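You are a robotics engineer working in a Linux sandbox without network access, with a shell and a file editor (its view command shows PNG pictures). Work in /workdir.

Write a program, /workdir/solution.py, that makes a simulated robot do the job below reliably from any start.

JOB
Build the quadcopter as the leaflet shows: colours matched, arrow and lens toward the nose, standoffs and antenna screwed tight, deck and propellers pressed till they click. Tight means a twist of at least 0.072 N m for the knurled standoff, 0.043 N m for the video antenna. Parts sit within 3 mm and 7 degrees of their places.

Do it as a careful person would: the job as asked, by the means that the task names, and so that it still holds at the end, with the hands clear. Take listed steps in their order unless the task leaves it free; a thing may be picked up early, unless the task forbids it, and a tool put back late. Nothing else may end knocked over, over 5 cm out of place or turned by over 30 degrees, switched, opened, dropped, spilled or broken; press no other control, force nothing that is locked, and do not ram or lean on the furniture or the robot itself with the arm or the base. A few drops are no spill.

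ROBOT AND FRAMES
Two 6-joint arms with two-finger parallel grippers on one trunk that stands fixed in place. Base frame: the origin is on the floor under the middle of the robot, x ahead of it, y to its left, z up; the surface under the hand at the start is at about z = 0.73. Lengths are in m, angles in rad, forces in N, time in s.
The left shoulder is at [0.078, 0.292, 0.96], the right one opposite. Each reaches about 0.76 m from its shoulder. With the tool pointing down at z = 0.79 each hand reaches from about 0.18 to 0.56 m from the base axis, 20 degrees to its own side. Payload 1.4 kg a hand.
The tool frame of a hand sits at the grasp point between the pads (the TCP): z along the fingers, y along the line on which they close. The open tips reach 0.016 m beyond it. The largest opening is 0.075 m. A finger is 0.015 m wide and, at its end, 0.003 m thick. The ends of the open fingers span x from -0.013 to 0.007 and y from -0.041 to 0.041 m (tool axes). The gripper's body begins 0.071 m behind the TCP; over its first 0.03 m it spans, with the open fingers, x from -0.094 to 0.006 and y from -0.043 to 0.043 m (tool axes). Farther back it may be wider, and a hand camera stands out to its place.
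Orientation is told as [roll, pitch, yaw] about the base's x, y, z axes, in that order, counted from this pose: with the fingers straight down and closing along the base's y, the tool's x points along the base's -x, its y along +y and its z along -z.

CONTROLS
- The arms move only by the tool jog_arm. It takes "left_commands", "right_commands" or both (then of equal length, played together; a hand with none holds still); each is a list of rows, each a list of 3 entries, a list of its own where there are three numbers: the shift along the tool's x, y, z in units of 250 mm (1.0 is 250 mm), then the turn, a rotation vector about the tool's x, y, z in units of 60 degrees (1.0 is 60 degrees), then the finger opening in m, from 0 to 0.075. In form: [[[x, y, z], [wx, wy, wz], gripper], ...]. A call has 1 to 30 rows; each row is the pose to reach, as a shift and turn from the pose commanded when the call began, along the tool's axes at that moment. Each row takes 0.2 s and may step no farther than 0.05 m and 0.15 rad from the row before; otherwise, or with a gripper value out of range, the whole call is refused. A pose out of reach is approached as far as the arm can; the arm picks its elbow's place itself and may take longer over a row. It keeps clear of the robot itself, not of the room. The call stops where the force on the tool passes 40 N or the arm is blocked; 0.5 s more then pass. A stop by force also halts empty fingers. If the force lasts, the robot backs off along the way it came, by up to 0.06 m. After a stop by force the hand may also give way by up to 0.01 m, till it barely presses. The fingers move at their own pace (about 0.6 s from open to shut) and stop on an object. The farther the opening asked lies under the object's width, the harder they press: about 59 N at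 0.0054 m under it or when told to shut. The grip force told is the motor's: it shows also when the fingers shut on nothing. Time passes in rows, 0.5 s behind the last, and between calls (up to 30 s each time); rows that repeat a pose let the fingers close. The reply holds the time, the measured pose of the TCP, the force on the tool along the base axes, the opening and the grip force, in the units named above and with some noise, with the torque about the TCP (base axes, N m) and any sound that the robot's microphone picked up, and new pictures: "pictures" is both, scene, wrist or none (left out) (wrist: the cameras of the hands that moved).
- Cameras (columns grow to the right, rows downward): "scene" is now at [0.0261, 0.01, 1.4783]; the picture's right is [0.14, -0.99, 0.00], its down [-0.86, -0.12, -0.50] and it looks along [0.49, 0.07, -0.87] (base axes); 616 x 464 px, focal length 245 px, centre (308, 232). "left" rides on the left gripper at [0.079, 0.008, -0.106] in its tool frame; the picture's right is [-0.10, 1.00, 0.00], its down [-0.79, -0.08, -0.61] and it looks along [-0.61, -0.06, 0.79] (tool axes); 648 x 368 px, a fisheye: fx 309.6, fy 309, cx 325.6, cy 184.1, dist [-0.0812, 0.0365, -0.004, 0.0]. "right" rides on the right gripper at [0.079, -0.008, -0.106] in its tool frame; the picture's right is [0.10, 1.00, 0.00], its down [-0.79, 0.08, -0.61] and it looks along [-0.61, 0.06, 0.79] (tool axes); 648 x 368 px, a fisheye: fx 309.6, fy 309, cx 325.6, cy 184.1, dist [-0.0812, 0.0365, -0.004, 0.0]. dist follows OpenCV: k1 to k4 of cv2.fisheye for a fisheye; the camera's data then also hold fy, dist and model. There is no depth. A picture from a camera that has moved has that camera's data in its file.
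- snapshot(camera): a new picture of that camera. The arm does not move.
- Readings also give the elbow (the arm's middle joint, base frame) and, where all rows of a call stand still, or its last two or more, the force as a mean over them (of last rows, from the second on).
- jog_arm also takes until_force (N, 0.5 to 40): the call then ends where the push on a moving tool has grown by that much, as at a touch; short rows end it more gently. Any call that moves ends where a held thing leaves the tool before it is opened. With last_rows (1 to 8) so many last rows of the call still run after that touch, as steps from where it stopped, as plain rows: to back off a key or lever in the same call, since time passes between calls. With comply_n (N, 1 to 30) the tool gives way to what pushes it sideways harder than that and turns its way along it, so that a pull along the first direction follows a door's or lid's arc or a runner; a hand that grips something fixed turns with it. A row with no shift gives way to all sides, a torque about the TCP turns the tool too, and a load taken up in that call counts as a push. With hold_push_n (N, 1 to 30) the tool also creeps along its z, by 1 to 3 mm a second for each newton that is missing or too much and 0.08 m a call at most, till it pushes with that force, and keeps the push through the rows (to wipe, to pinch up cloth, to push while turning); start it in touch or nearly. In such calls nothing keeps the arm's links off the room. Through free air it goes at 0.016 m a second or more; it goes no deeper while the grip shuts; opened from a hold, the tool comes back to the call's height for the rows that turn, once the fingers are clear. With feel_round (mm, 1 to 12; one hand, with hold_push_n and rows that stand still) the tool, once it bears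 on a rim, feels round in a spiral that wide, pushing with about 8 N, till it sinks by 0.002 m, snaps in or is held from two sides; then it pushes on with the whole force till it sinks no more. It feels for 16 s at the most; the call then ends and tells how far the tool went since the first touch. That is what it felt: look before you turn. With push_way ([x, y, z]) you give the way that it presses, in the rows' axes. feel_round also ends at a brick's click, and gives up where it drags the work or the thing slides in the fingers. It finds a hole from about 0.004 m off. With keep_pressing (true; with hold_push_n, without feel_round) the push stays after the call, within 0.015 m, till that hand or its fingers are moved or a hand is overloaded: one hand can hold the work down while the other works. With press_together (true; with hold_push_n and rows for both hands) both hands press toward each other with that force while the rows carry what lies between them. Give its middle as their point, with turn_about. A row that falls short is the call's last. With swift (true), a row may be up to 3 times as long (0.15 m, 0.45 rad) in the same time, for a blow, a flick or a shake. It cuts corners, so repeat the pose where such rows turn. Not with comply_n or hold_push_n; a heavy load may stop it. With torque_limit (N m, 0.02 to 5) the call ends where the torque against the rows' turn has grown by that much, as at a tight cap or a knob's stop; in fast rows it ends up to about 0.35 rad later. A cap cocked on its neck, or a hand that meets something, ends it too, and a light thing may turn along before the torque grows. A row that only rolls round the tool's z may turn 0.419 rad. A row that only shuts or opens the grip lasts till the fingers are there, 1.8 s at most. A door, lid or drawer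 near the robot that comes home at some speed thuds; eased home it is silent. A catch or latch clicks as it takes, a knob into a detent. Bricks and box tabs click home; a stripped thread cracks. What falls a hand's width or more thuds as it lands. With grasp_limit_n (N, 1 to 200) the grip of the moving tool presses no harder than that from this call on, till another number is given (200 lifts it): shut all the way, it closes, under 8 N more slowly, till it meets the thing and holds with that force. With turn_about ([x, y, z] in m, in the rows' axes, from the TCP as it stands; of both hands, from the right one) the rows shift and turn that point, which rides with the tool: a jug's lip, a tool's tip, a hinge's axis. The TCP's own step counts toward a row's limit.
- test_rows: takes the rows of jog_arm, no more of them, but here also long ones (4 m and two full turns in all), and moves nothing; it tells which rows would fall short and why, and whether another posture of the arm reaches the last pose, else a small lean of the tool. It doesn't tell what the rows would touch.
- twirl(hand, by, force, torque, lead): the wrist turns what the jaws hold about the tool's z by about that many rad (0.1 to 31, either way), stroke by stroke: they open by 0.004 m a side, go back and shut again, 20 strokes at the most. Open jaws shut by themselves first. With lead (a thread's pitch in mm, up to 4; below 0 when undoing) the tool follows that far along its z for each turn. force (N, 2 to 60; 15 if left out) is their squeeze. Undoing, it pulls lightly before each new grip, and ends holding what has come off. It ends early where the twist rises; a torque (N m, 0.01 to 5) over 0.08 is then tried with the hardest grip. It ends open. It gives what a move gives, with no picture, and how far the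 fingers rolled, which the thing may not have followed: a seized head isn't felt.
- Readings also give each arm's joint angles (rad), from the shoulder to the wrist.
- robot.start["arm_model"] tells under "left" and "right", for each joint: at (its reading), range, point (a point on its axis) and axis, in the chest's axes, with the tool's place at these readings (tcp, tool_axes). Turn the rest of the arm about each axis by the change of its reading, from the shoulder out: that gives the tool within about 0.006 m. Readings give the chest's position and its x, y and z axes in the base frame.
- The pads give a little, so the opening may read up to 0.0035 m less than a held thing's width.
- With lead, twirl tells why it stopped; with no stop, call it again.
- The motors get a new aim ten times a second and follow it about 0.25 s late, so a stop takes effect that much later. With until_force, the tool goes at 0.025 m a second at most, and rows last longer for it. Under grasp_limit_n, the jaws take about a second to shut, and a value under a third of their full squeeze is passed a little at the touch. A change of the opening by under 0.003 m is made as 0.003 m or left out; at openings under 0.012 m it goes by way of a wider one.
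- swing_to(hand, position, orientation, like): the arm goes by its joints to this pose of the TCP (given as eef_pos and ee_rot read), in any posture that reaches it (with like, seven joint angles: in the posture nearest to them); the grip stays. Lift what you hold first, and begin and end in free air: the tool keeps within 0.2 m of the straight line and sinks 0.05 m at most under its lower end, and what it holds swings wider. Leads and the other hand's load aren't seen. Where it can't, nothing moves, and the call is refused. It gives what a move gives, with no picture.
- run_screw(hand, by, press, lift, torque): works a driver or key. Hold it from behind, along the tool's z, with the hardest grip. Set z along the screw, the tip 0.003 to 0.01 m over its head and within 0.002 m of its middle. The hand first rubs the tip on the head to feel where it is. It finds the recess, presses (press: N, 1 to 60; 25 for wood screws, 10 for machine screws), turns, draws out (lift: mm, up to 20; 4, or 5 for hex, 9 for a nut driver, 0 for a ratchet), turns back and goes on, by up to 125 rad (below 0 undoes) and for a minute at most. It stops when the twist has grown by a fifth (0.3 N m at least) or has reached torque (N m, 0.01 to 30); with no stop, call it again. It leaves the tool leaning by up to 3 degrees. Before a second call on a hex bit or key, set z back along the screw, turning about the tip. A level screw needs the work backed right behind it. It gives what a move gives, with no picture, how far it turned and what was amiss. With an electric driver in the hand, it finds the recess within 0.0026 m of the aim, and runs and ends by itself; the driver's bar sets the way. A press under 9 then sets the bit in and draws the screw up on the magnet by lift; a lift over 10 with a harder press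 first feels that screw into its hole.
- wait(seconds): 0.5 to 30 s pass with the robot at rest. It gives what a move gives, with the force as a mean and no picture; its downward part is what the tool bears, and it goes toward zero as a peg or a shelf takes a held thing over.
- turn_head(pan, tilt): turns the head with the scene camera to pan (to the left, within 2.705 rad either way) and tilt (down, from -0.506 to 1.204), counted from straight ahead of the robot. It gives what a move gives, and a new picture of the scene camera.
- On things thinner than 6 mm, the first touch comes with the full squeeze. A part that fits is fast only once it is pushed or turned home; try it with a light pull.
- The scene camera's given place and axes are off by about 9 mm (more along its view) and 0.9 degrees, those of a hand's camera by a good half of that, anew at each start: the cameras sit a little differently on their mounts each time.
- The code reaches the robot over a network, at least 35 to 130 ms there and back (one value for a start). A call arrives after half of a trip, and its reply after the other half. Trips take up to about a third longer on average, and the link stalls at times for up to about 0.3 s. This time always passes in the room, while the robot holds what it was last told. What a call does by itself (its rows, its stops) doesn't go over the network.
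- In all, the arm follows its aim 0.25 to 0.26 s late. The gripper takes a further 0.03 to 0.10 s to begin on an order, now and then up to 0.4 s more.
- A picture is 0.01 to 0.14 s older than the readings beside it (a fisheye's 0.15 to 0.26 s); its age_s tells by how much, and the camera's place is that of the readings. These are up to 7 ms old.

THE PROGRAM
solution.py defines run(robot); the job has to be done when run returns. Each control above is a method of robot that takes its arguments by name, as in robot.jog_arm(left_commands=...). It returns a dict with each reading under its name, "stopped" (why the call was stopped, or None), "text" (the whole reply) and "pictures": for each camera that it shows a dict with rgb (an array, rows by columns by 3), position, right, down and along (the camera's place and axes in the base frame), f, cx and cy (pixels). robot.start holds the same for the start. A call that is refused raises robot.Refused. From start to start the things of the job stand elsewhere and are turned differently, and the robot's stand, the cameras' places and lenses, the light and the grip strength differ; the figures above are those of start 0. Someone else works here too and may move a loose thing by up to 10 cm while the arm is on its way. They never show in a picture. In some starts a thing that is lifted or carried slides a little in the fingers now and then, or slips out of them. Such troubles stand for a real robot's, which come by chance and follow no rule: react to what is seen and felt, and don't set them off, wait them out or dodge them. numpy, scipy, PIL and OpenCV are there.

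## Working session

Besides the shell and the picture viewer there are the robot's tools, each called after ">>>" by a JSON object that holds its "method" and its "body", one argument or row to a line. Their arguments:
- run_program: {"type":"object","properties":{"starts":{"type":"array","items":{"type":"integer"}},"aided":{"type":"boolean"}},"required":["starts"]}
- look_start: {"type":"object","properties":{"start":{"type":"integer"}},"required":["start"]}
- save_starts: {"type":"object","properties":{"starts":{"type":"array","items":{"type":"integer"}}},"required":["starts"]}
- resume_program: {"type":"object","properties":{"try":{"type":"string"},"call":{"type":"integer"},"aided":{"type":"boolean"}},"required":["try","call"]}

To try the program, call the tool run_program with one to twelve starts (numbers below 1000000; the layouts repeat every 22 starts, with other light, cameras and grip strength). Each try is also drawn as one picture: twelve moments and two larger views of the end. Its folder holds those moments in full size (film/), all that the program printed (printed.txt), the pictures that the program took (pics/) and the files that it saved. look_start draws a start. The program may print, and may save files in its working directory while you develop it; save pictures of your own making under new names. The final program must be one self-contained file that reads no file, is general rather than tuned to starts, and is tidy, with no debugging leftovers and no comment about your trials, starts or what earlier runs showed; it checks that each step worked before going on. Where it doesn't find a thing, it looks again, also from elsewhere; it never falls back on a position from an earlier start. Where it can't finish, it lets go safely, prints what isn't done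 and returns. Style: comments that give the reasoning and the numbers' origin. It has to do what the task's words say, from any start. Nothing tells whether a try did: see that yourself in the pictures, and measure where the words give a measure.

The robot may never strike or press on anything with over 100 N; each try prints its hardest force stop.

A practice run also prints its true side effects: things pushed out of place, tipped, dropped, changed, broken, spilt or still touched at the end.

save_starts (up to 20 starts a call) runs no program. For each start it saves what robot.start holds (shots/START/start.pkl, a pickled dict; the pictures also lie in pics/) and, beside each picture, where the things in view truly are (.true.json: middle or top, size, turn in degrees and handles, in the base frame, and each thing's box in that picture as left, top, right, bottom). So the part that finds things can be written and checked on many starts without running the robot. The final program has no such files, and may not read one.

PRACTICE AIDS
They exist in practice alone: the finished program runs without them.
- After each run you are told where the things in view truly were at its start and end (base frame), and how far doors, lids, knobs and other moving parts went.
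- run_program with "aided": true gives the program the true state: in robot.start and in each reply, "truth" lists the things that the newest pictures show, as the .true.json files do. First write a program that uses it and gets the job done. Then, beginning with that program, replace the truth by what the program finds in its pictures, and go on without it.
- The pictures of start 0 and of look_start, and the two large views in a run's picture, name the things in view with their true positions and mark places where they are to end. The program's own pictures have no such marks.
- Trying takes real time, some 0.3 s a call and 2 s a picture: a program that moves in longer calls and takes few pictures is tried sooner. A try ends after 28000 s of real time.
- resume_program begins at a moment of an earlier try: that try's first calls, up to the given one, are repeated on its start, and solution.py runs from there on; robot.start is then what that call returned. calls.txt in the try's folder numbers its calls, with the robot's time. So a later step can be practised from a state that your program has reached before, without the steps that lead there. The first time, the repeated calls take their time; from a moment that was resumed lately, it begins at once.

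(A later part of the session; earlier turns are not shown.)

```bash
cd /workdir; cat src/g_find.py; cat e2.py; cat lb.py; cat boot.py
```

```text
# ---------------------------------------------------------------------------
# Finding things: the pictures are laid over each other on a chart of the table,
# each shape's view from above is tried all over it, and the best places are
# checked by fitting the shape's edges.
# ---------------------------------------------------------------------------

CELL = 0.003
LEVELS = np.array([0, 8, 16, 24, 36, 60]) * MM


def heights(shape, T, x, y):
    """The height and paint of a shape's top at these places; -1 and 0 beside it."""
    eye = apply(T, shape.middle) + 8 * UP
    rays = unit(np.stack([x - eye[0], y - eye[1], np.full(x.shape, -8.0)], axis=-1)).reshape(-1, 3)
    depth, paint, _ = cast([(shape, T)], eye, rays)
    return np.where(depth < 9, eye[2] + depth * rays[:, 2], -1).reshape(x.shape), paint.reshape(x.shape)


def resting(shape, R):
    """The pose so turned with its middle over the origin and its lowest point at z = 0."""
    middle = R @ shape.middle
    return pose(R, (-middle[0], -middle[1], -(shape.corners @ R[2]).min()))


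def pattern(shape, T):
    """For each paint seen from above, and for the table around: points on it, their levels, and its weight."""
    fine = max(0.0015, shape.radius / 50)
    x, y = np.meshgrid(*[np.arange(-shape.radius - 0.012, shape.radius + 0.012, fine)] * 2, indexing="ij")
    z, paint = heights(shape, T, x, y)
    beside = cv2.distanceTransform((z < 0).astype(np.uint8), cv2.DIST_L2, 3) * fine
    groups = []
    for k in np.unique(paint):
        mask = (paint == k) & (z < 0.09) if k else (beside > 0.004) & (beside < 0.006 + fine)
        inner = cv2.erode(mask.astype(np.uint8), np.ones((2, 2), np.uint8)) > 0
        if not k or inner.sum() * fine ** 2 > 20e-6:
            i = np.flatnonzero(inner if k else mask)
            weight = len(i) ** 0.25
            i = i[np.argsort(np.arange(len(i)) * 0.618034 % 1)[:36]]
            groups.append((k, np.c_[x.flat[i], y.flat[i]], np.abs(z.flat[i][:, None] - LEVELS).argmin(axis=1), weight))
    return groups


class Chart:
    def __init__(self, pictures, low=(0.08, -0.72), high=(1.04, 0.72)):
        self.x, self.y = np.meshgrid(*[np.arange(a, b, CELL, dtype=np.float32) for a, b in zip(low, high)], indexing="ij")
        self.views, self.sights, self.layers = [], {}, {}
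        self.inside = np.ones(self.x.shape)
        for picture in pictures:
            picture.recall()
            self.views.append((picture, picture.back.astype(np.float32), picture.free()))

    def blend(self, value_at, level=0, unseen=0.0):
        """A value for each cell at that level, from the values at its pixels in the pictures. Near views count most."""
        if level not in self.sights:
            points = np.dstack([self.x, self.y, np.full_like(self.x, TABLE + LEVELS[level])])
            self.sights[level] = []
            for picture, back, free in self.views:
                P = cv2.transform(points, back[:3])
                uv = picture.lens.project(P).astype(np.float32)
                weight = picture.lens.shows(uv) * sample(free, uv, cv2.INTER_NEAREST) * (0.16 / (P * P).sum(axis=2)) ** 3
                self.sights[level].append((picture, uv, weight))
        total = sum(weight * value_at(picture, uv) for picture, uv, weight in self.sights[level])
        return (total + 0.025 * unseen) / (sum(weight for _, _, weight in self.sights[level]) + 0.025)

    def layer(self, paint, level):
        """How surely each cell has that paint at that level."""
        if (paint, level) not in self.layers:
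            self.layers[paint, level] = self.blend(lambda picture, uv: picture.likeness(paint, uv), level, 0.2)
        return self.layers[paint, level]

    def taken(self, things, paint=None):
        """The cells that these things cover, or only their parts that look like that paint. The leaflet shows all paints."""
        mask = np.zeros(self.x.shape, np.uint8)
        for thing in things:
            for hull, own in zip(thing.shape.hulls, thing.shape.paint):
                if paint is None or ALIKE[paint, own] or thing.kind == "leaflet":
                    cells = (apply(thing.pose, hull)[:, 1::-1] - (self.y[0, 0], self.x[0, 0])) / CELL
                    cv2.fillConvexPoly(mask, cv2.convexHull(np.rint(cells).astype(np.int32)), 1)
        return (cv2.dilate(mask, np.ones((3, 3), np.uint8)) > 0) | (self.inside < -0.012)

    def bound(self, table):
        """How far each cell is from the table's rim, or from where no hand reaches."""
        half = SHAPES["table"].high
        self.inside = np.minimum.reduce([self.x - table[0] + half[0], 0.83 - self.x, half[1] - np.abs(self.y - table[1])])

    def places(self, kind, shape, R, known, count):
        """The best few (score, pose) for that kind, lying so turned, that the known things don't account for."""
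        rest, rivals = resting(shape, R), [thing for thing in known if thing.kind not in FLAT or kind in FLAT]
        groups, taken = pattern(shape, rest), self.taken(known)
        main = max(groups[1:], key=lambda group: group[3])[0]
        pad = int(shape.radius / CELL) + 6
        stacks, possible = [], np.pad(np.ones(taken.shape, bool), pad)
        for paint, points, levels, _ in groups:
            used, levels[:] = np.unique(levels, return_inverse=True)
            if paint:
                stack = np.where(self.taken(rivals, paint), 0.2, [self.layer(paint, level) for level in used])
            else:
                stack = [np.where(self.taken(rivals, main), 0.6, np.minimum(np.where(taken, 0.6, self.layer(0, 0)), 1.1 - self.layer(main, 0)))]
            stacks.append(np.pad(np.array(stack, np.float32), ((0, 0), (pad, pad), (pad, pad))))
            reach = 2 * int(np.linalg.norm(points, axis=1).min() / CELL) + 5
            possible &= cv2.dilate(stacks[-1].max(axis=0), np.ones((reach, reach), np.uint8)) > 0.4
        cells = np.flatnonzero(possible)
        period = 2 * np.pi / (SYMMETRY.get(kind, 1) if R[2, 2] > 0.9 else 1)
        yaws = np.arange(0, period, min(0.005 / shape.radius, 0.2))
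        scores = np.zeros((len(yaws), len(cells)), np.float32)
        for (_, points, levels, weight), stack in zip(groups, stacks):
            for score, yaw in zip(scores, yaws):
                offsets = np.rint(points @ rot_z(yaw)[:2, :2].T / CELL).astype(int) @ (stack.shape[2], 1) + levels * stack[0].size
                score += weight * np.log(sum(stack.take(cells + offset) for offset in offsets) / len(offsets) + 0.05)
        scores = np.exp(scores / sum(group[3] for group in groups)) - 0.05
        at = np.c_[np.unravel_index(cells, possible.shape)] * CELL + (self.x[0, 0], self.y[0, 0]) - pad * CELL
        best, found = scores.max(axis=0) - 4 * np.maximum(0.025 - np.pad(self.inside, pad, "edge").flat[cells], 0), []
        while len(found) < count and len(cells) and best.max() > 0.3:
            i = best.argmax()
            found.append((best[i], pose(rot_z(yaws[scores[:, i].argmax()]), (*at[i], TABLE)) @ rest))
            apart = np.linalg.norm(at - at[i], axis=1)
            best = np.where(apart < 0.008 + shape.radius / 4, 0, best - 0.04 * (apart < 0.1))
        return found

    def table(self):
        """The middle of the table's top. Its sides are where its colour is inside but not outside; toward the
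        robot the floor may be as bright as the table, but it is bluer."""
        across = self.layer(0, 0)[(self.x[:, 0] > 0.32) & (self.x[:, 0] < 0.7)].mean(axis=0)
        side = np.r_[np.full(6, -1.0), np.ones(6), np.zeros(int(SHAPES["table"].high[1] / CELL) - 6)]
        y = self.y[0, np.convolve(across - 0.5, np.r_[side, side[::-1]], "same").argmax()]
        hue = np.median(self.blend(lambda picture, uv: sample(picture.hue[..., 1], uv))[:, np.abs(self.y[0] - y) < 0.38], axis=1)
        near = self.x[(hue < -0.022) & (self.x[:, 0] < 0.34), 0].max(initial=0.14)
        return np.array([near + SHAPES["table"].high[0], y, TABLE])


def find_leaflet(pictures):
    """The pose at which the leaflet's figures are darkest against its blank spots."""
    spots = np.array([(0, y, z) for y, z in FIGURES + BLANKS]) @ LEAFLET_LEAN.T * MM
    best, reach = np.array([0.66, 0.0, 0.0]), np.array([0.2, 0.28, 0.5])
    for counts in ((41, 57, 17), (9, 9, 9)):
        tries = best + reach * np.stack(np.meshgrid(*[np.linspace(-1, 1, n) for n in counts]), axis=-1).reshape(-1, 3)
        c, s = np.cos(tries[:, 2:]), np.sin(tries[:, 2:])
        points = np.dstack([tries[:, :1] + c * spots[:, 0] - s * spots[:, 1], tries[:, 1:2] + s * spots[:, 0] + c * spots[:, 1],
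                            TABLE + 0 * c + spots[:, 2]]).astype(np.float32).reshape(counts[0], -1, 3)
        total, weight = 0, 0.3
        for picture in pictures:
            picture.recall()
            if picture.camera[0, 2] > 0.4 and picture.eye[0] > 0.2:
                uv = picture.lens.project(cv2.transform(points, picture.back[:3]))
                seen = picture.lens.shows(uv) * sample(picture.free(), uv, cv2.INTER_NEAREST)
                darkness = cv2.GaussianBlur(picture.level, (0, 0), 12) - cv2.GaussianBlur(picture.level, (0, 0), 3)
                total, weight = total + seen * np.clip(sample(darkness, uv), -0.08, 0.15), weight + seen
        darkness = (total / weight).reshape(len(tries), -1)
        score = darkness[:, :len(FIGURES)].mean(axis=1) - darkness[:, len(FIGURES):].mean(axis=1)
        best, reach = tries[score.argmax()], 3 * reach / counts
    return pose(rot_z(best[2]), (*best[:2], TABLE))
exec(open('lb.py').read())
import time
W,pics=load(148,'026');t0=time.time();W.take_stock(pics);print('cpu',time.time()-t0)
pickle.dump(state(W),open('v/w148.pkl','wb'))
t=W.all('clamp plate')[0];print(t.found,[fmt(h,MM,0) for h in t.hints]);fc=W.all('flight controller')[0];print(fmt(fc.middle,MM,0),fc.quality)
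chart=Chart(pics);chart.bound(W.table);known=W.known(t)
for sc,T in chart.places(t.kind,t.shape,np.eye(3),known,12): print('%.2f'%sc,fmt(T[:3,3],MM,0),'%.0f'%(yaw_of(T)/DEG))
at=np.array([.256,-.396,.75]);t.put(None,pose(rot_z(-32*DEG),(.256,-.396,.735)),STILL)
V=W.views(t,pics);ims=[]
for p in V[:4]:
    p.recall();ims.append(crop(p,at,320,60,'%.2f'%norm(p.eye-at)))
i,j=int((.256-.08)/CELL),int((-.396+.72)/CELL);main=t.shape.paint[0]
for lay in (chart.layer(main,0),chart.layer(main,1),chart.layer(0,0),chart.taken(known,main)*1.):
    ims.append(cv2.resize(np.dstack([(255*lay[i-30:i+30,j-30:j+30][::-1,::-1]).clip(0,255).astype(np.uint8)]*3),(320,320),interpolation=cv2.INTER_NEAREST))
sheet(ims,4);print(chart.inside[i,j],W.table)
# helpers for looking at logged runs
exec(open('boot.py').read())
exec(open('devtail.py').read().split('class Recorder')[0])
class Log:
    def __init__(s,run):
        s.run=run=glob.glob('runs/%s*'%run.replace('_','_start'))[0][5:];s.C={(c[5] if len(c)>5 else i):c for i,c in enumerate(calls(run,False))};s.S=[]
        f=open(f'runs/{run}/states.pkl','rb')
        while True:
            try: s.S.append(pickle.load(f))
            except (EOFError,pickle.UnpicklingError): break
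        s.W=World([Arm(n,s.C[min(s.C)][2]) for n in('left','right')])
    def at(s,n):
        c=[x for x in s.S if x[0]<=n][-1];set_state(s.W,c[2]);return s.W
    def look(s,n,fingers=True):
        "state at look n and its picture"
        c=[x for x in s.S if x[0]<=n and x[1].startswith('look')][-1];W=s.W;set_state(W,c[2]);h=W.hands[c[1]=='look right']
        k=min(i for i in s.C if i>c[0] and s.C[i][0]=='snapshot')
        for i in range(c[0]+1,k):
            for x in W.hands: x.arm.read(s.C[i][2]);x.stand(x.arm.q,x.arm.gap)
        d=dict(s.C[k][2]['pictures'][h.name]);d['rgb']=cv2.imdecode(d['rgb'],1);p=Picture(h,d);p.beside=W.other(h).pieces();p.develop()
        if fingers: W.observe_fingers(p)
        return W,h,p
    def looks(s): return [x[0] for x in s.S if x[1].startswith('look')]
def full(p,W=None,things=(),sc=2,text=''):
    im=cv2.resize((255*(p.rgb[:,:,::-1]/255.)**.7).astype(np.uint8),None,fx=sc,fy=sc,interpolation=cv2.INTER_CUBIC)
    for t in things:
        e=Outline(p,t.pieces(),p.hand.pieces()+[x for o in W.known(t) for x in o.pieces()])
        for q in (e.uv+.5)*sc-.5: cv2.circle(im,(int(round(q[0]*16)),int(round(q[1]*16))),14,(0,255,0),-1,cv2.LINE_AA,4)
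    im=np.ascontiguousarray(im[::-1,::-1]);cv2.putText(im,text,(3,14),0,.5,(0,255,255),1);return im
def ortho(p,T,half,z=0,size=400,grid=5,axes=(0,1),centre=(0,0)):
    u,v=np.meshgrid(np.linspace(-half,half,size)+centre[0],np.linspace(half,-half,size)+centre[1]);P=np.full((size,size,3),z,float);P[...,axes[0]]=u;P[...,axes[1]]=v
    im=sample(p.rgb,p.project(apply(T,P*MM)),cv2.INTER_CUBIC)[...,::-1];im=(255*(im/max(1.,np.percentile(im,99))).clip(0,1)**.8).astype(np.uint8)
    for a in np.arange(-200,200,grid):
        for b in np.arange(-200,200,grid):
            x,y=(a-centre[0]+half)/(2*half)*(size-1),(half-b+centre[1])/(2*half)*(size-1)
            if 0<=x<size and 0<=y<size: cv2.circle(im,(int(round(x)),int(round(y))),1 if a or b else 3,(0,0,255) if a%10==0 and b%10==0 else (255,255,0),-1)
    return im
def fmt(v,k=1,d=1): return '['+' '.join('%.*f'%(d,x) for x in np.ravel(v)/k)+']'
def fstep(d): return fmt(d[:3],MM)+fmt(d[3:],DEG)
def crop(p,at,size=300,half=75,text='',W=None,things=()):
    im=full(p,W,things,2);uv=p.project(np.array([at]))[0]*2;H,Wd=im.shape[:2];c=np.array([Wd-uv[0],H-uv[1]])
    M=np.array([[1,0,2*half-c[0]],[0,1,2*half-c[1]]])*size/(4*half);im=cv2.warpAffine(im,M,(size,size),flags=cv2.INTER_CUBIC);cv2.putText(im,text,(3,14),0,.5,(0,255,255),1);return im
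def sheet(ims,cols):
    ims=list(ims)+[ims[0]*0]*(-len(ims)%cols);cv2.imwrite('v/a.png',np.vstack([np.hstack(ims[k:k+cols]) for k in range(0,len(ims),cols)]))
def nearest(W,kind,at): return min(W.all(kind),key=lambda t:norm(t.middle-at))
exec(open('dev.py').read())
S9=[44,45,46,47,48,49,57,58,59,60,61,62]
SA=S9+[50,51,52,53,54,55,78,63]
def load(s,run=None,n=16):
    run=run or ('009' if s in S9 else '015')
    C=calls(f'{run}_start{s}');W=World([Arm(n,C[0][2]) for n in('left','right')]);pics=[]
    for name,kw,r,*_ in C[1:]:
        if name=='snapshot':
            h=W.hands[kw['camera']=='right'];p=Picture(h,r['pictures'][h.name]);p.beside=W.hands[kw['camera']!='right'].pieces();pics.append(p)
            if len(pics)==n: break
        else:
            for h in W.hands: h.arm.read(r);h.stand(h.arm.q,h.arm.gap)
    return W,pics
KEEP=('stud','local','errors','found','quality','built','white','q','gap')
def state(W):
    B=W.belief.bodies
    return W.belief.P.copy(),[{**{k:v for k,v in vars(b).items() if k in KEEP},'_p':B.index(b.parent) if getattr(b,'parent',None) is not None else None} for b in B],W.table,W.site
def set_state(W,st):
    B=W.belief.bodies;W.belief.P=st[0].astype(float);W.table,W.site=st[2:4]
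    for b,v in zip(B,st[1]):
        v=dict(v);p=v.pop('_p');vars(b).update(v)
        if hasattr(b,'parent'): b.parent=None if p is None else B[p]
    for h in W.hands: h.correct(0)
def reload(s,pics=True):
    if pics: W,pics=load(s)
    else:
        r=pickle.load(open('shots/0/start.pkl','rb'));W=World([Arm(n,r) for n in('left','right')]);pics=[]
    set_state(W,pickle.load(open(f'v/w{s}.pkl','rb')))
    for p in pics: p.recall();p.develop()
    return W,pics
def rays_at(lens,uv):
    flat=(uv-lens.centre)/lens.f;a=np.linspace(0,1.5,200);off=np.interp(np.linalg.norm(flat,axis=-1),lens.bent(a),a)[...,None]
    return np.concatenate([unit(flat)*np.sin(off),np.cos(off)],axis=-1)
def pixels(p,pieces,others):
    m=p.covered(pieces);v,u=np.nonzero(cv2.dilate(m,np.ones((5,5),np.uint8)));r=rays_at(p.lens,np.c_[u,v].astype(float))@p.camera[:3,:3].T
    d,pa,n=cast(pieces,p.eye,r);d2=cast(others,p.eye,r)[0];pa=np.where(d<d2,pa,0)
    lab=np.zeros(m.shape,np.uint8);lab[v,u]=pa;k=np.ones((3,3),np.uint8)
    ok=(cv2.erode(lab,k)==cv2.dilate(lab,k))[v,u]&(pa>0)&p.lens.shows(np.c_[u,v])
    return np.c_[pa,n[:,2],p.level[v,u],p.hue[v,u]][ok]
def compare(W,s,least=.66):
    T=truth(s);out=[]
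    for t in W.things:
        c=[x for x in T if x[0]==t.kind]
        if not t.found: out.append(t.kind+' MISSING');continue
        txt='%s %.2f'%(t.kind[:3]+t.kind.split()[-1][:1],t.quality)
        if c:
            x=min(c,key=lambda x:norm(apply(x[1],t.shape.middle)-t.middle));d=norm(apply(x[1],t.shape.middle)-t.middle)/MM;n=SYMMETRY.get(t.kind,1)
            a=wrap((yaw_of(t.pose)-yaw_of(x[1]))*n)/n/DEG
            if d>18 or abs(a)>6: txt+=' OFF %.0f/%.0f'%(d,a)
        if t.quality<least or 'OFF' in txt: out.append(txt)
    return ', '.join(out)
def show(W,t,p,size=220,**kw):
    p.recall();e=Outline(p,t.pieces(),p.hand.pieces()+[x for o in W.known(t) for x in o.pieces()]);return overlay(p,e.uv if len(e) else p.project(t.middle[None]),size=size,**kw)
def topview(W,text='',sc=.62):
    im=np.full((720,1240,3),200,np.uint8);P=lambda p:np.rint(np.stack([(.62-p[...,1])*1000,(.82-p[...,0])*1000],-1)).astype(np.int32)
    h=SHAPES['table'].high;cv2.rectangle(im,tuple(P(W.table+h)),tuple(P(W.table-h)),(255,255,255),-1)
    for a in W.hands: cv2.circle(im,tuple(P(a.arm.base)),470,(170,170,170),1);cv2.circle(im,tuple(P(a.arm.base)),600,(170,170,170),1)
    if W.site is not None:
        for q in P(apply(W.site,FOOTPRINT)): cv2.circle(im,tuple(q),2,(255,0,255),-1)
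    for t in sorted(W.known(),key=lambda t:t.middle[2]-(t.kind in FIXED)):
        for hull,pa in zip(t.shape.hulls,t.shape.paint):
            top,_,_,a,b=TONES[pa][:5];l=np.exp(top)*150;c=np.clip([l-l*(a+2*b)/3,l+l*(b-a)/3,l+l*(2*a+b)/3],0,255)
            cv2.fillConvexPoly(im,cv2.convexHull(P(apply(t.pose,hull))),c.tolist())
        if not t.built and t.kind.split()[-1] not in('arm','propeller')+FIXED: cv2.putText(im,t.kind.split()[-1][:4]+' %.0f'%(W.bottom(t)*1000-730),tuple(P(t.middle)+(12,-12)),0,.6,(0,0,255),1,cv2.LINE_AA)
    cv2.putText(im,text,(10,30),0,1,(0,0,0),2);return cv2.resize(im,None,fx=sc,fy=sc,interpolation=cv2.INTER_AREA)
```

```bash
cd /workdir; cat src/m_handle.py; cat src/c_parts.py
```

```text
# ---------------------------------------------------------------------------
# Picking things up and setting them down.
# ---------------------------------------------------------------------------

NUDGED = spread(4, 0, 0, 3)  # how far a touch may push a thing on the table


class Handler(Driver):
    def __init__(self, robot):
        super().__init__(robot)
        self.shunned = []  # grips that have failed: the thing, the hand and the tool's pose
        self.task = None  # the thing that is being built in
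        self.troubled = False
        self.sweeps = 0  # how often the whole table has been looked over again

    def planner(self, thing, *gone):
        return Planner(self.world, thing, [(hand, T) for other, hand, T in self.shunned if other is thing], gone)

    def sight(self, thing, picture):
        """Makes sure that the thing lies about where it is believed to, and faces the way that it seemed to from afar."""
        quality = self.world.follow(thing, picture, NUDGED)
        if quality < SURE and thing.kind in ("flight controller", "nose camera", "receiver"):
            turns = self.world.turns_of(thing, thing.pose)
            quality = self.world.choose(thing, turns, spread(2, 0.5, 1, 5), [picture], 1.0, max(quality + 0.1, GOOD)) or quality
        if not quality:
            thing.miss()
            raise Trouble("the " + thing.kind + " isn't where it was")
        if thing.kind == "standoff":
            self.world.tell_ends(thing, [picture])

    def grips_it(self, hand):
        return hand.width - 0.006 < hand.gap < hand.width + 0.003

    def slip(self, hand):
        """How a thing may slide between the pads: mostly downward, and turning the more the farther its weight hangs out."""
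        thing, across, pad = hand.held, hand.pose[:3, 1], apply(hand.pose, PAD_MIDDLE)
        down, out = UP - across * across[2], norm((apply(thing.pose, centre_of_mass(thing.shape)) - pad)[:2])
        slides = np.outer(down, down) * 0.003 ** 2 + (np.eye(3) - np.outer(across, across)) * 0.001 ** 2
        turns = np.outer(across, across) * (min(2 + 0.4 * out / MM, 8) * DEG) ** 2
        A = lever(thing.pose[:3, 3] - pad)
        return A @ (block_diag(slides, turns) + spread(0.2, 0.2, 0.5, 0.5)) @ A.T

    def check_hold(self, hand, picture):
        """Makes sure that the thing is still in the fingers, and finds out whether it has slid or swung. It is often
        too dark there to be seen well, so it counts as unmoved unless another pose fits clearly better."""
        thing, world = hand.held, self.world
        if not self.grips_it(hand):
            raise Trouble("the " + thing.kind + " has slipped out")
        if thing.kind.endswith("propeller"):  # it is held by its round hub
            thing.loosen(twice(thing.pose[:3, :3]) @ spread(0, 0, 0, 5) @ twice(thing.pose[:3, :3]).T)
        slip, pad = self.slip(hand), hand.pose @ pose(None, PAD_MIDDLE)
        quality = world.observe(thing, picture, slip, GOOD + 0.05).quality
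        if quality < GOOD + 0.05:
            poses = [pad @ pose(rot_y(a * DEG)) @ inv(pad) @ thing.pose for a in (0, -20, 20, -40, 40, -65, 65)]
            if thing.kind.endswith("propeller"):
                poses += [thing.pose @ pose(rot_z(a * DEG)) for a in (-10, 10, -20, 20, -32, 32, -45, 45)]
            if not world.choose(thing, poses, 4 * slip, [picture], 1.0, max(quality + 0.2, FAIR)) and quality < 0.2:
                raise Trouble("the " + thing.kind + " isn't in the fingers as it was")

    def opening_at(self, T, width):
        """As wide as there is room for, since the arm now and then lands 3 or 4 mm off its aim."""
        spares = SPARE + np.arange(4) * 0.0015
        gaps = np.minimum(width + 2 * spares, WIDEST)
        return gaps[np.argmin(self.world.ground().cramp(np.tile(T, (len(gaps), 1, 1)), gaps) - spares / 0.01)]

    def easiest(self, planner):
        """The easiest way to get at the thing: a grip, or else a rake, if it is loose and has no good grip where it lies."""
        thing, grip = planner.thing, planner.at_rest()
        loose = thing.kind != "antenna" and not any(other.built or other is self.world.frame for other in self.world.overlapping(thing))
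        rake = planner.rake() if loose and grip.cost > 13 else Plan()
        return rake if rake.cost < grip.cost + 8 else grip

    def clear_way(self, thing, cost):
        """Puts aside a neighbour without which the thing is much easier to get at. Tells whether there was one."""
        near = [other for other in self.world.loose() if norm(other.middle - thing.middle) < 0.2]
        for other in sorted(near, key=lambda other: -other.middle[2]):
            if other not in [thing] + self.world.overlapping(thing) and self.easiest(self.planner(thing, other)).cost < cost - 15:
                self.put_aside(other)
                return True
        return False

    def approach(self, thing, weigh):
        """Hovers over the thing as weigh(planner) plans to grip it, and returns that plan."""
        for _ in range(9):
            planner, planned = self.planner(thing), thing.pose
            plan = self.easiest(planner)
            if thing is self.task and plan.cost > 40 and self.clear_way(thing, plan.cost):
                continue
            plan = plan if plan.width == 0 else weigh(planner)
            if not np.isfinite(plan.cost):
                thing.found = thing.built  # another look may show more room
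                raise Trouble("no grip fits the " + thing.kind)
            hand = plan.hand
            self.park(self.world.other(hand))
            hand.arm.opening = self.opening_at(planned @ plan.grip, plan.width) if plan.width else RAKE_GAP
            self.travel(hand, raised(planned @ plan.grip, HOVER))
            self.sight(thing, self.look(hand))
            change = step_between(planned @ plan.grip, thing.pose @ plan.grip)
            if norm(change[:3]) < 0.005 and norm(change[3:]) < 8 * DEG:
                if plan.width:
                    return plan
                self.rake(hand, thing, plan.grip, plan.goal[:3, 3] - planned[:3, 3])
        raise Trouble("the " + thing.kind + " can't be got at")

    def rake(self, hand, thing, grip, by):
        """A light push keeps the fingers down. The thing may turn or stay behind, so it is then looked for anew."""
        T = thing.pose @ grip
        self.shunned.append((thing, hand, T))
        self.close_in(hand, raised(T, 0.015))
        self.descend(hand, T, 0.002)
        start = pose(T[:3, :3], hand.pose[:3, 3])
        self.lean_on(hand, 2)
        thing.local, thing.found = shifted(thing.pose, by), False
        self.push_along(hand, straight(start, shifted(start, by), 0.005), 2)
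        self.ease(hand)
        self.rise(hand, HOVER)
        self.find(thing)

    def straddle(self, thing, weigh):
        """Brings the open fingers down on either side of the thing. The grip counts as failed till the caller knows better."""
        plan = self.approach(thing, weigh)
        hand, T = plan.hand, thing.pose @ plan.grip
        # What is too flat to be held above the table is held with the fingertips on it.
        flat = apply(T, SKIN[:, :3])[:, 2].min() < TABLE + 0.0013
        x, y, z = apply(T, [(x, y, 0.016) for x in (-0.007, 0, 0.006) for y in np.linspace(-0.5, 0.5, 9) * plan.width]).T
        self.shunned.append((thing, hand, T))
        self.close_in(hand, raised(T, np.clip((heights(thing.shape, thing.pose, x, y)[0] - z).max() + 0.003, 0.008, 0.022)))
        if self.descend(hand, raised(T, -0.0015 * flat), 0.0015 + 0.001 * flat) > 0.003 + 0.0015 * flat:
            raise Trouble("a finger met something at the " + thing.kind)
        hand.width = plan.width
        return plan

    def grasp(self, thing, weigh):
        plan = self.straddle(thing, weigh)
        hand = plan.hand
        self.set_fingers(hand, 0)
        if not self.grips_it(hand):
            self.set_fingers(hand, plan.width + 2 * SPARE)
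            if not thing.built:
                thing.miss()
            raise Trouble("the fingers missed the " + thing.kind)
        self.shunned.pop()
        # The pads have centred the thing and squared it.
        thing.attach(hand)
        contact = apply(plan.grip, PAD_MIDDLE)
        R = swing(thing.local[:3, :3] @ plan.grip[:3, 1], np.array([0, 1.0, 0])) @ thing.local[:3, :3]
        thing.local = pose(R, apply(thing.local, contact) * (1, 0, 1) - R @ contact)
        thing.loosen(spread(0.8, 0.3, 1, 1.5))
        hand.held = thing
        return plan

    def pick(self, thing, weigh):
        plan = self.grasp(thing, weigh)
        self.rise(plan.hand, HOVER)
        if not self.grips_it(plan.hand):
            raise Trouble("the " + thing.kind + " has slipped out")
        return plan

    def let_go(self, hand, onto=None):
        """Takes the push off, opens the fingers a little and lifts them off."""
        thing, hand.held = hand.held, None
        thing.attach(onto)
        self.ease(hand)
        self.open_up(hand, hand.width + 2 * RELEASE + 0.002)
        self.rise(hand, HOVER)

    def open_up(self, hand, opening):
        """Fingers that have slid down over the walls of a pocket hold on to these; then they open farther."""
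        for _ in range(3):
            self.set_fingers(hand, opening)
            if hand.gap < opening + 0.0004 or hand.arm.squeeze < 2:
                break
            opening = hand.gap + 0.004

    def set_down(self, hand, goal):
        thing = hand.held
        self.travel(hand, raised(goal, HOVER) @ inv(thing.local))
        self.check_hold(hand, self.look(hand))
        self.shunned.append((thing, hand, goal @ inv(thing.local)))
        self.close_in(hand, raised(goal, 0.007) @ inv(thing.local))
        if self.descend(hand, raised(goal, -0.002) @ inv(thing.local), 0.003) > 0.012:
            raise Trouble("the " + thing.kind + " doesn't get down to the table")
        self.shunned.pop()
        self.let_go(hand)
        thing.loosen(spread(1, 1.5, 2, 2))
        self.world.lay(thing)
        self.sight(thing, self.look(hand))

    def put_aside(self, thing):
        plan = self.pick(thing, Planner.aside)
        self.set_down(plan.hand, plan.goal)

    def uncover(self, thing):
        for other in self.world.overlapping(thing):
            if other in self.world.loose() and self.world.bottom(other) > self.world.bottom(thing):
                self.put_aside(other)

    def fetch(self, thing, targets):
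        """Takes the thing in a grip that suits one of the targets, setting it down on the way as needed."""
        self.uncover(thing)
        for _ in range(5):
            plan = self.pick(thing, lambda planner: planner.onto(targets))
            if plan.number is not None:
                return plan
            self.set_down(plan.hand, plan.goal)
        raise Trouble("no grip takes the " + thing.kind + " to its place")

    def recover(self):
        """After trouble: ends with both hands empty and above all things."""
        for hand in self.hands if self.troubled else []:
            thing = hand.held
            if thing and (thing.built or not self.grips_it(hand)):
                hand.held, thing.found = None, thing.built
                thing.attach(thing.place[0] if thing.built else None)
            if not hand.held and not hand.arm.opening:
                self.open_up(hand, hand.gap + 2 * SPARE)
            if hand.pose[2, 3] < TABLE + 0.1:
                self.rise(hand, HOVER)
            if hand.held:
                self.lay_down(hand)
        self.troubled = False

    def lay_down(self, hand):
        """Sets down what the hand holds at a free spot, however it hangs; failing that, right where it is."""
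        thing = hand.held
        with suppress(Trouble):
            plan = self.planner(thing).from_hand(hand)
            if np.isfinite(plan.cost):
                self.set_down(hand, plan.goal)
        if hand.held and self.grips_it(hand):
            points, ground = np.vstack([apply(thing.pose, thing.shape.points), apply(hand.pose, SKIN[:, :3])]), self.world.ground(thing)
            with suppress(Trouble):
                self.descend(hand, raised(hand.pose, (TABLE + ground.top[ground.cells(points)] * 1e-4 - points[:, 2]).max()), 0.003)
        if hand.held:
            self.let_go(hand)
            thing.found = False

    def look_around(self, at):
        """Pictures of a place on the table in three different postures, from 0.18 m or as near as a hand gets."""
        at, world = np.r_[at[:2], TABLE], self.world
        yaws, leans, ranges = (v.ravel() for v in np.meshgrid(np.arange(24) * 15 * DEG, np.array([15, 0, -15, -30, -45]) * DEG, [0.18, 0.26, 0.34]))
        turns = rot_z(yaws) @ rot_y(leans) @ DOWN
        tools, ground = pose(turns, at - ranges[:, None] * turns[:, :, 2]), world.ground()
        cramp = ground.cramp(tools, 0.04) + leaning(tools) + (ranges - 0.18) / 0.02
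        costs = {hand: cramp + posture(world, ground, hand, tools, 0.04) for hand in self.hands}
        hand, pictures = min(costs, key=lambda hand: np.minimum(np.sort(costs[hand])[:20], 30).sum()), []
        self.park(world.other(hand))
        hand.arm.opening, cost = 0.04, costs[hand]
        while len(pictures) < 3 and np.isfinite(cost.min()):
            self.travel(hand, tools[cost.argmin()])
            pictures.append(self.look(hand))
            cost = cost + 8 * np.maximum(1 - np.abs(wrap(yaws - yaws[cost.argmin()])) / (80 * DEG), 0)
        return pictures

    def look_everywhere(self, shift=0.0):
        for hand in self.hands:
            self.park(hand)
            hand.arm.opening = WIDEST
        pictures = [picture.develop() for picture in self.survey(shift)]
        self.review(pictures, Chart(pictures))

    def look_at(self, at):
        pictures = self.look_around(at)
        if pictures:
            self.review(pictures, Chart(pictures, at[:2] - 0.22, at[:2] + 0.22))

    def review(self, pictures, chart):
        self.world.review(pictures, chart)
        self.present()

    def find(self, thing):
        """Looks for a missing thing: where it last was, under things that don't lie flat, all over the table,
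        and closely at the places that looked most like it."""
        world = self.world
        if not thing.found and thing.quality:
            self.look_at(thing.middle)
        for other in world.known(world.frame):
            if not thing.found and not thing.quality and world.propped(other):
                at = other.middle
                self.put_aside(other)
                self.look_at(at)
        if not thing.found:
            self.sweeps += 1
            self.look_everywhere(0.03 * (-1) ** (self.sweeps + 1))
        for at in thing.hints:
            if not thing.found:
                self.look_at(at)
        if not thing.found:
            self.task = None if thing is self.task else self.task  # others of its kind go first
            raise Trouble("the " + thing.kind + " is nowhere to be seen")


# ---------------------------------------------------------------------------
# The things of the job, measured in close pictures (mm). Each has z up as it
# is built in; the frame's nose, the arrow and the lens point along y.
# ---------------------------------------------------------------------------

DIAGONALS = [np.pi / 4 + k * np.pi / 2 for k in range(4)]
PATCHES = ["red", "blue", "red", "blue"]
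STUD, PEG, PIN, MOTOR = 33.94, 16.97, 18.38, 127.3  # from the frame's middle, along a diagonal
BED = 14.3  # the frame's upper face
# The leaflet is an A3 sheet; the middles of its figures and of its blank spots, leftward and upward.
LEAFLET_LEAN = rot_y(30 * DEG)
FIGURES = [(164, 219), (-159, 222), (164, 120), (83, 132), (4, 132), (-78, 125), (-159, 130), (165, 36), (42, 50), (-119, 46)]
BLANKS = [(102, 78), (-18, 78), (102, 18), (-18, 18), (-60, 46), (-180, 46), (192, 18), (138, 18), (110, 156), (32, 156),
          (-24, 156), (108, 106), (56, 106), (-22, 106), (-130, 282), (-180, 282), (-60, 20), (-180, 76)]


def fourfold(*solids):
    return [turned(solid, rot_z(a)) for a in DIAGONALS for solid in solids]


def post(x, r, z0, z1, paint="steel"):
    return lathe(x, 0, [(r, z0), (r, z1 - 1), (r - 1, z1)], paint, 12)


def hole(x, r, z):
    return rod(x, 0, r, z, z + 0.05, "hole", 12)


def frame_solids():
    body = [(s * x, t * y) for s in (1, -1) for t in (1, -1) for x, y in ((32, 34), (18, 42.5))]
    solids = [prism(body, BED - 3, BED, "black"), box(-18, 18, -88, 78, BED - 3, BED, "black")]
    solids += [turned(box(10, 38.2, -6.15, 6.15, BED, BED + 0.1, paint), rot_z(a))
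               for a, paint in zip(DIAGONALS, PATCHES)]
    solids += fourfold(post(STUD, 2, BED, BED + 16.5), post(PEG, 1.6, BED, BED + 6.3),
                       rod(34.5, 0, 5.7, 0, BED - 3, "hole"))
    solids += [box(-11.6, 11.6, y - 4.7, y + 4.7, 0, BED - 3, "hole") for y in (64, -72)]
    solids += fence(12, 49, 73, 2.5, BED, BED + 9, "orange")[:3] + [box(-12, 12, 73, 75.5, BED, BED + 4.3, "orange")]
    solids += fence(14, -63, -45, 2.5, BED, BED + 8, "orange")
    return solids + [rod(0, -79, 6, BED, BED + 4, "brass"), rod(0, -79, 2.7, BED + 4, BED + 10, "brass", 12)]


def motor_arm_solids(paint):
    """Along x, with the origin where the frame's middle will be."""
    top = BED + 5.2
    return [box(11, MOTOR, -7.95, 7.95, BED, top, "black"), rod(MOTOR, 0, 14.9, BED - 0.3, top - 0.3, "black", 24),
            rod(MOTOR, 0, 13.4, top - 0.3, 24, "hole", 24),
            lathe(MOTOR, 0, [(13.7, 24), (13.7, 37), (11.5, 39.1)], paint, 24), post(MOTOR, 2, 39.1, 47.5),
            box(71.9, 84.2, -8.4, 8.4, BED - 0.45, top + 0.45, paint), hole(PEG, 2.2, top), hole(STUD, 2.2, top),
            lathe(MOTOR, 0, [(8.5, -0.3), (11.1, BED - 0.3)], "hole")]


def propeller_solids(paint, twist):
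    blade = np.array([(x, s * w, 3.44 + s * w * twist + d) for x, w in ((5.6, 4.1), (27.7, 8), (50, 5.9), (62, 1.95))
                      for s in (1, -1) for d in (-0.6, 0.6)]), paint
    return [lathe(0, 0, [(6.55, 0), (6.55, 12), (5.6, 15.2), (3.1, 17.3)], paint), blade, turned(blade, rot_z(np.pi))]


def bevelled(x, y, height, e, paint):
    return np.array([(s * (x - a), t * (y - b), z) for s in (1, -1) for t in (1, -1)
                     for a, b, d in ((0, e, e), (e, 0, e), (e, e, 0)) for z in (d, height - d)]), paint


def power_board_solids():
    chips = [box(x - 2.4, x + 2.4, y - 2, y + 2, 8.8, 8.9, "chip") for x in (-7, 0, 7) for y in (-13, -5, 5, 13)]
    pads = [box(x - 2.1, x + 2.1, -9.5, 9.5, 8.8, 8.9, "pad") for x in (-15.6, 15.6)]
    return [box(-18, 18, -18, 18, 0, 7.4, "slate"), box(-18, 18, -18, 18, 7.4, 8.8, "green")] + chips + pads + fourfold(hole(PIN, 1.75, 8.8))


def finger_solids(side):
    """One finger in the tool's axes, with its pad at y = 0."""
    kink = [(-25.8, 0.6, -9), (-25.8, 3.6, -9), (6, 0.5, -9), (6, 6.5, -9)]
    tip = [(x, y, z) for x, z in ((-7.4, 16), (4.5, 16), (6, 14)) for y in (0.4, 2.7)]
    back = [(-48, 0.9, -39.2), (-48, 11, -39.2), (-48, 2.4, -60), (-48, 22, -60)]
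    root = [(5.7, 0.7, -60), (6.8, 22.9, -51), (6, 25.8, -60)]
    slide = [(x, y, z) for x, z in ((-62, -47), (-95, -54), (-95, -66), (-48, -66)) for y in (0, 20)]
    return [turned((np.array(points, float) * [1, side, 1], "finger"), rot_y(0.5 * DEG), (0.3, 0, 0))
            for points in (tip + kink, kink + back + root, back + slide)]


SHAPES = {
    "frame": Shape(frame_solids()),
    "red arm": Shape(motor_arm_solids("red")),
    "blue arm": Shape(motor_arm_solids("blue")),
    "clamp plate": Shape([box(-29, 29, -29, 29, 0, 3, "grey")] + fourfold(hole(STUD, 2.2, 3), rod(PIN, 0, 1.3, 3, 25.5, "steel", 12))),
    "standoff": Shape([lathe(0, 0, [(5.2, 0), (6, 8), (6, 22), (5.2, 30)], "brass"), post(0, 2, 30, 36), hole(0, 2.2, -0.05)]),
    "power board": Shape(power_board_solids()),
    "flight controller": Shape([box(-18, 18, -18, 18, 0, 11.5, "purple"), box(-3.5, 3.5, -15, 1, 11.5, 11.6, "label"),
                                prism([(-9.8, 1), (9.8, 1), (0, 15.4)], 11.5, 11.6, "label")] + fourfold(hole(PIN, 1.8, 11.5))),
    "receiver": Shape([bevelled(13, 8, 19, 0.8, "yellow")]),
    "nose camera": Shape([box(-11, 11, -11, 11, 0, 22.4, "white"), turned(rod(0, 0, 6.4, 11, 22.3, "hole"), rot_x(-np.pi / 2), (0, 0, 12.5))]),
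    "antenna": Shape([lathe(0, 0, [(6, 0), (6, 8), (3.3, 10.7)], "brass"), rod(0, 0, 2.25, 10.7, 54.3, "black", 12),
                      lathe(0, 0, [(6, 54.3), (7.5, 55.8), (7.5, 70.8), (6, 72.3)], "teal")]),
    "deck": Shape([box(-29, 29, -35, 35, 0, 3, "black")] + fence(15.8, -31, 31, 3, 3, 12.6, "orange") + fourfold(hole(STUD, 2.75, 3))),
    "battery": Shape([bevelled(15, 30, 27.3, 1.6, "pack"), box(-11.2, 11.2, -23.4, 23.4, 27.3, 27.4, "print")]),
    "red propeller": Shape(propeller_solids("red", 0.32)),
    "blue propeller": Shape(propeller_solids("blue", -0.32)),
    "bar": Shape([box(-111.5, 111.5, -12.5, 12.5, 0, 11.5, "white")], 2.5),
    "stand": Shape([box(-102.5, 102.5, -35, 35, 0, 2, "white")] + [box(x - 20.5, x + 20.5, -20.5, 20.5, 2, 11, "white") for x in (-57, 57)], 2.5),
    "rack": Shape([box(-113, 113, -20, 20, 0, 2, "white")] + [rod(46 * k, 0, 1.5, 2, 8, "white", 6) for k in range(-2, 3)], 2.5),
    "leaflet": Shape([turned(box(0, 1, -210, 210, 0, 297, "white"), LEAFLET_LEAN)], 8),
    "table": Shape([box(-352, 352, -510, 510, -25, 0, "table")], 8),
}
# The things and their numbers, those that are easiest to tell first.
KINDS = {"frame": 1, "red arm": 2, "blue arm": 2, "red propeller": 2, "blue propeller": 2, "deck": 1,
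         "flight controller": 1, "power board": 1, "receiver": 1, "battery": 1, "antenna": 1, "standoff": 4,
         "stand": 1, "bar": 1, "rack": 1, "clamp plate": 1, "nose camera": 1}
FLAT = ("stand", "bar", "rack")  # things may lie on these
FIXED = FLAT + ("leaflet",)
LANDMARKS = ("frame", "red propeller", "blue propeller", "power board", "receiver", "battery")
SYMMETRY = {"clamp plate": 4, "power board": 2, "receiver": 2, "battery": 2, "deck": 2, "red propeller": 2,
            "blue propeller": 2, "standoff": 16, "antenna": 16, "stand": 2, "bar": 2, "rack": 2}
# In how many turns each is tried once it is found, as its outline from above hardly tells them apart.
TURNS = {"frame": 2, "flight controller": 4, "power board": 2, "receiver": 6, "nose camera": 12, "battery": 4}
# Where things go: what bears them, their places on it (mm), and from how far above these they are guided.
CORNERS = [(STUD * np.cos(a), STUD * np.sin(a)) for a in DIAGONALS]
SEATS = {
    "red arm": ("frame", [pose(rot_z(a)) for a in DIAGONALS[::2]], 16.5),
    "blue arm": ("frame", [pose(rot_z(a)) for a in DIAGONALS[1::2]], 16.5),
    "clamp plate": ("frame", [pose(None, (0, 0, 20.7 * MM))], 10.1),
    "standoff": ("frame", [pose(None, np.array([x, y, 23.7]) * MM) for x, y in CORNERS], 7.1),
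    "power board": ("clamp plate", [pose(None, (0, 0, 3 * MM))], 22.5),
    "flight controller": ("clamp plate", [pose(None, (0, 0, 11.8 * MM))], 13.7),
    "receiver": ("frame", [pose(None, np.array([0, -54, BED]) * MM)], 8),
    "nose camera": ("frame", [pose(None, np.array([0, 61, BED]) * MM)], 9),
    "antenna": ("frame", [pose(None, np.array([0, -79, 18.8]) * MM)], 6.8),
    "deck": ("frame", [pose(None, (0, 0, 53.7 * MM))], 6),
    "battery": ("deck", [pose(None, (0, 0, 3 * MM))], 9.6),
    "red propeller": ("red arm", [pose(None, np.array([MOTOR, 0, 39.1]) * MM)], 8.4),
    "blue propeller": ("blue arm", [pose(None, np.array([MOTOR, 0, 39.1]) * MM)], 8.4),
}
FINGERS = [Shape(finger_solids(side), 1.5) for side in (1, -1)]
PALM = Shape([box(-94, 7, -44, 44, -84, -61, "finger"), rod(-44, 0, 30, -198, -84, "finger")], 8)
for _finger in FINGERS:  # only the free ends are true enough to be fitted
    _finger.rank[(_finger.points[:, 2] < -0.05) | (_finger.points[:, 0] < -0.04)] = np.inf
```

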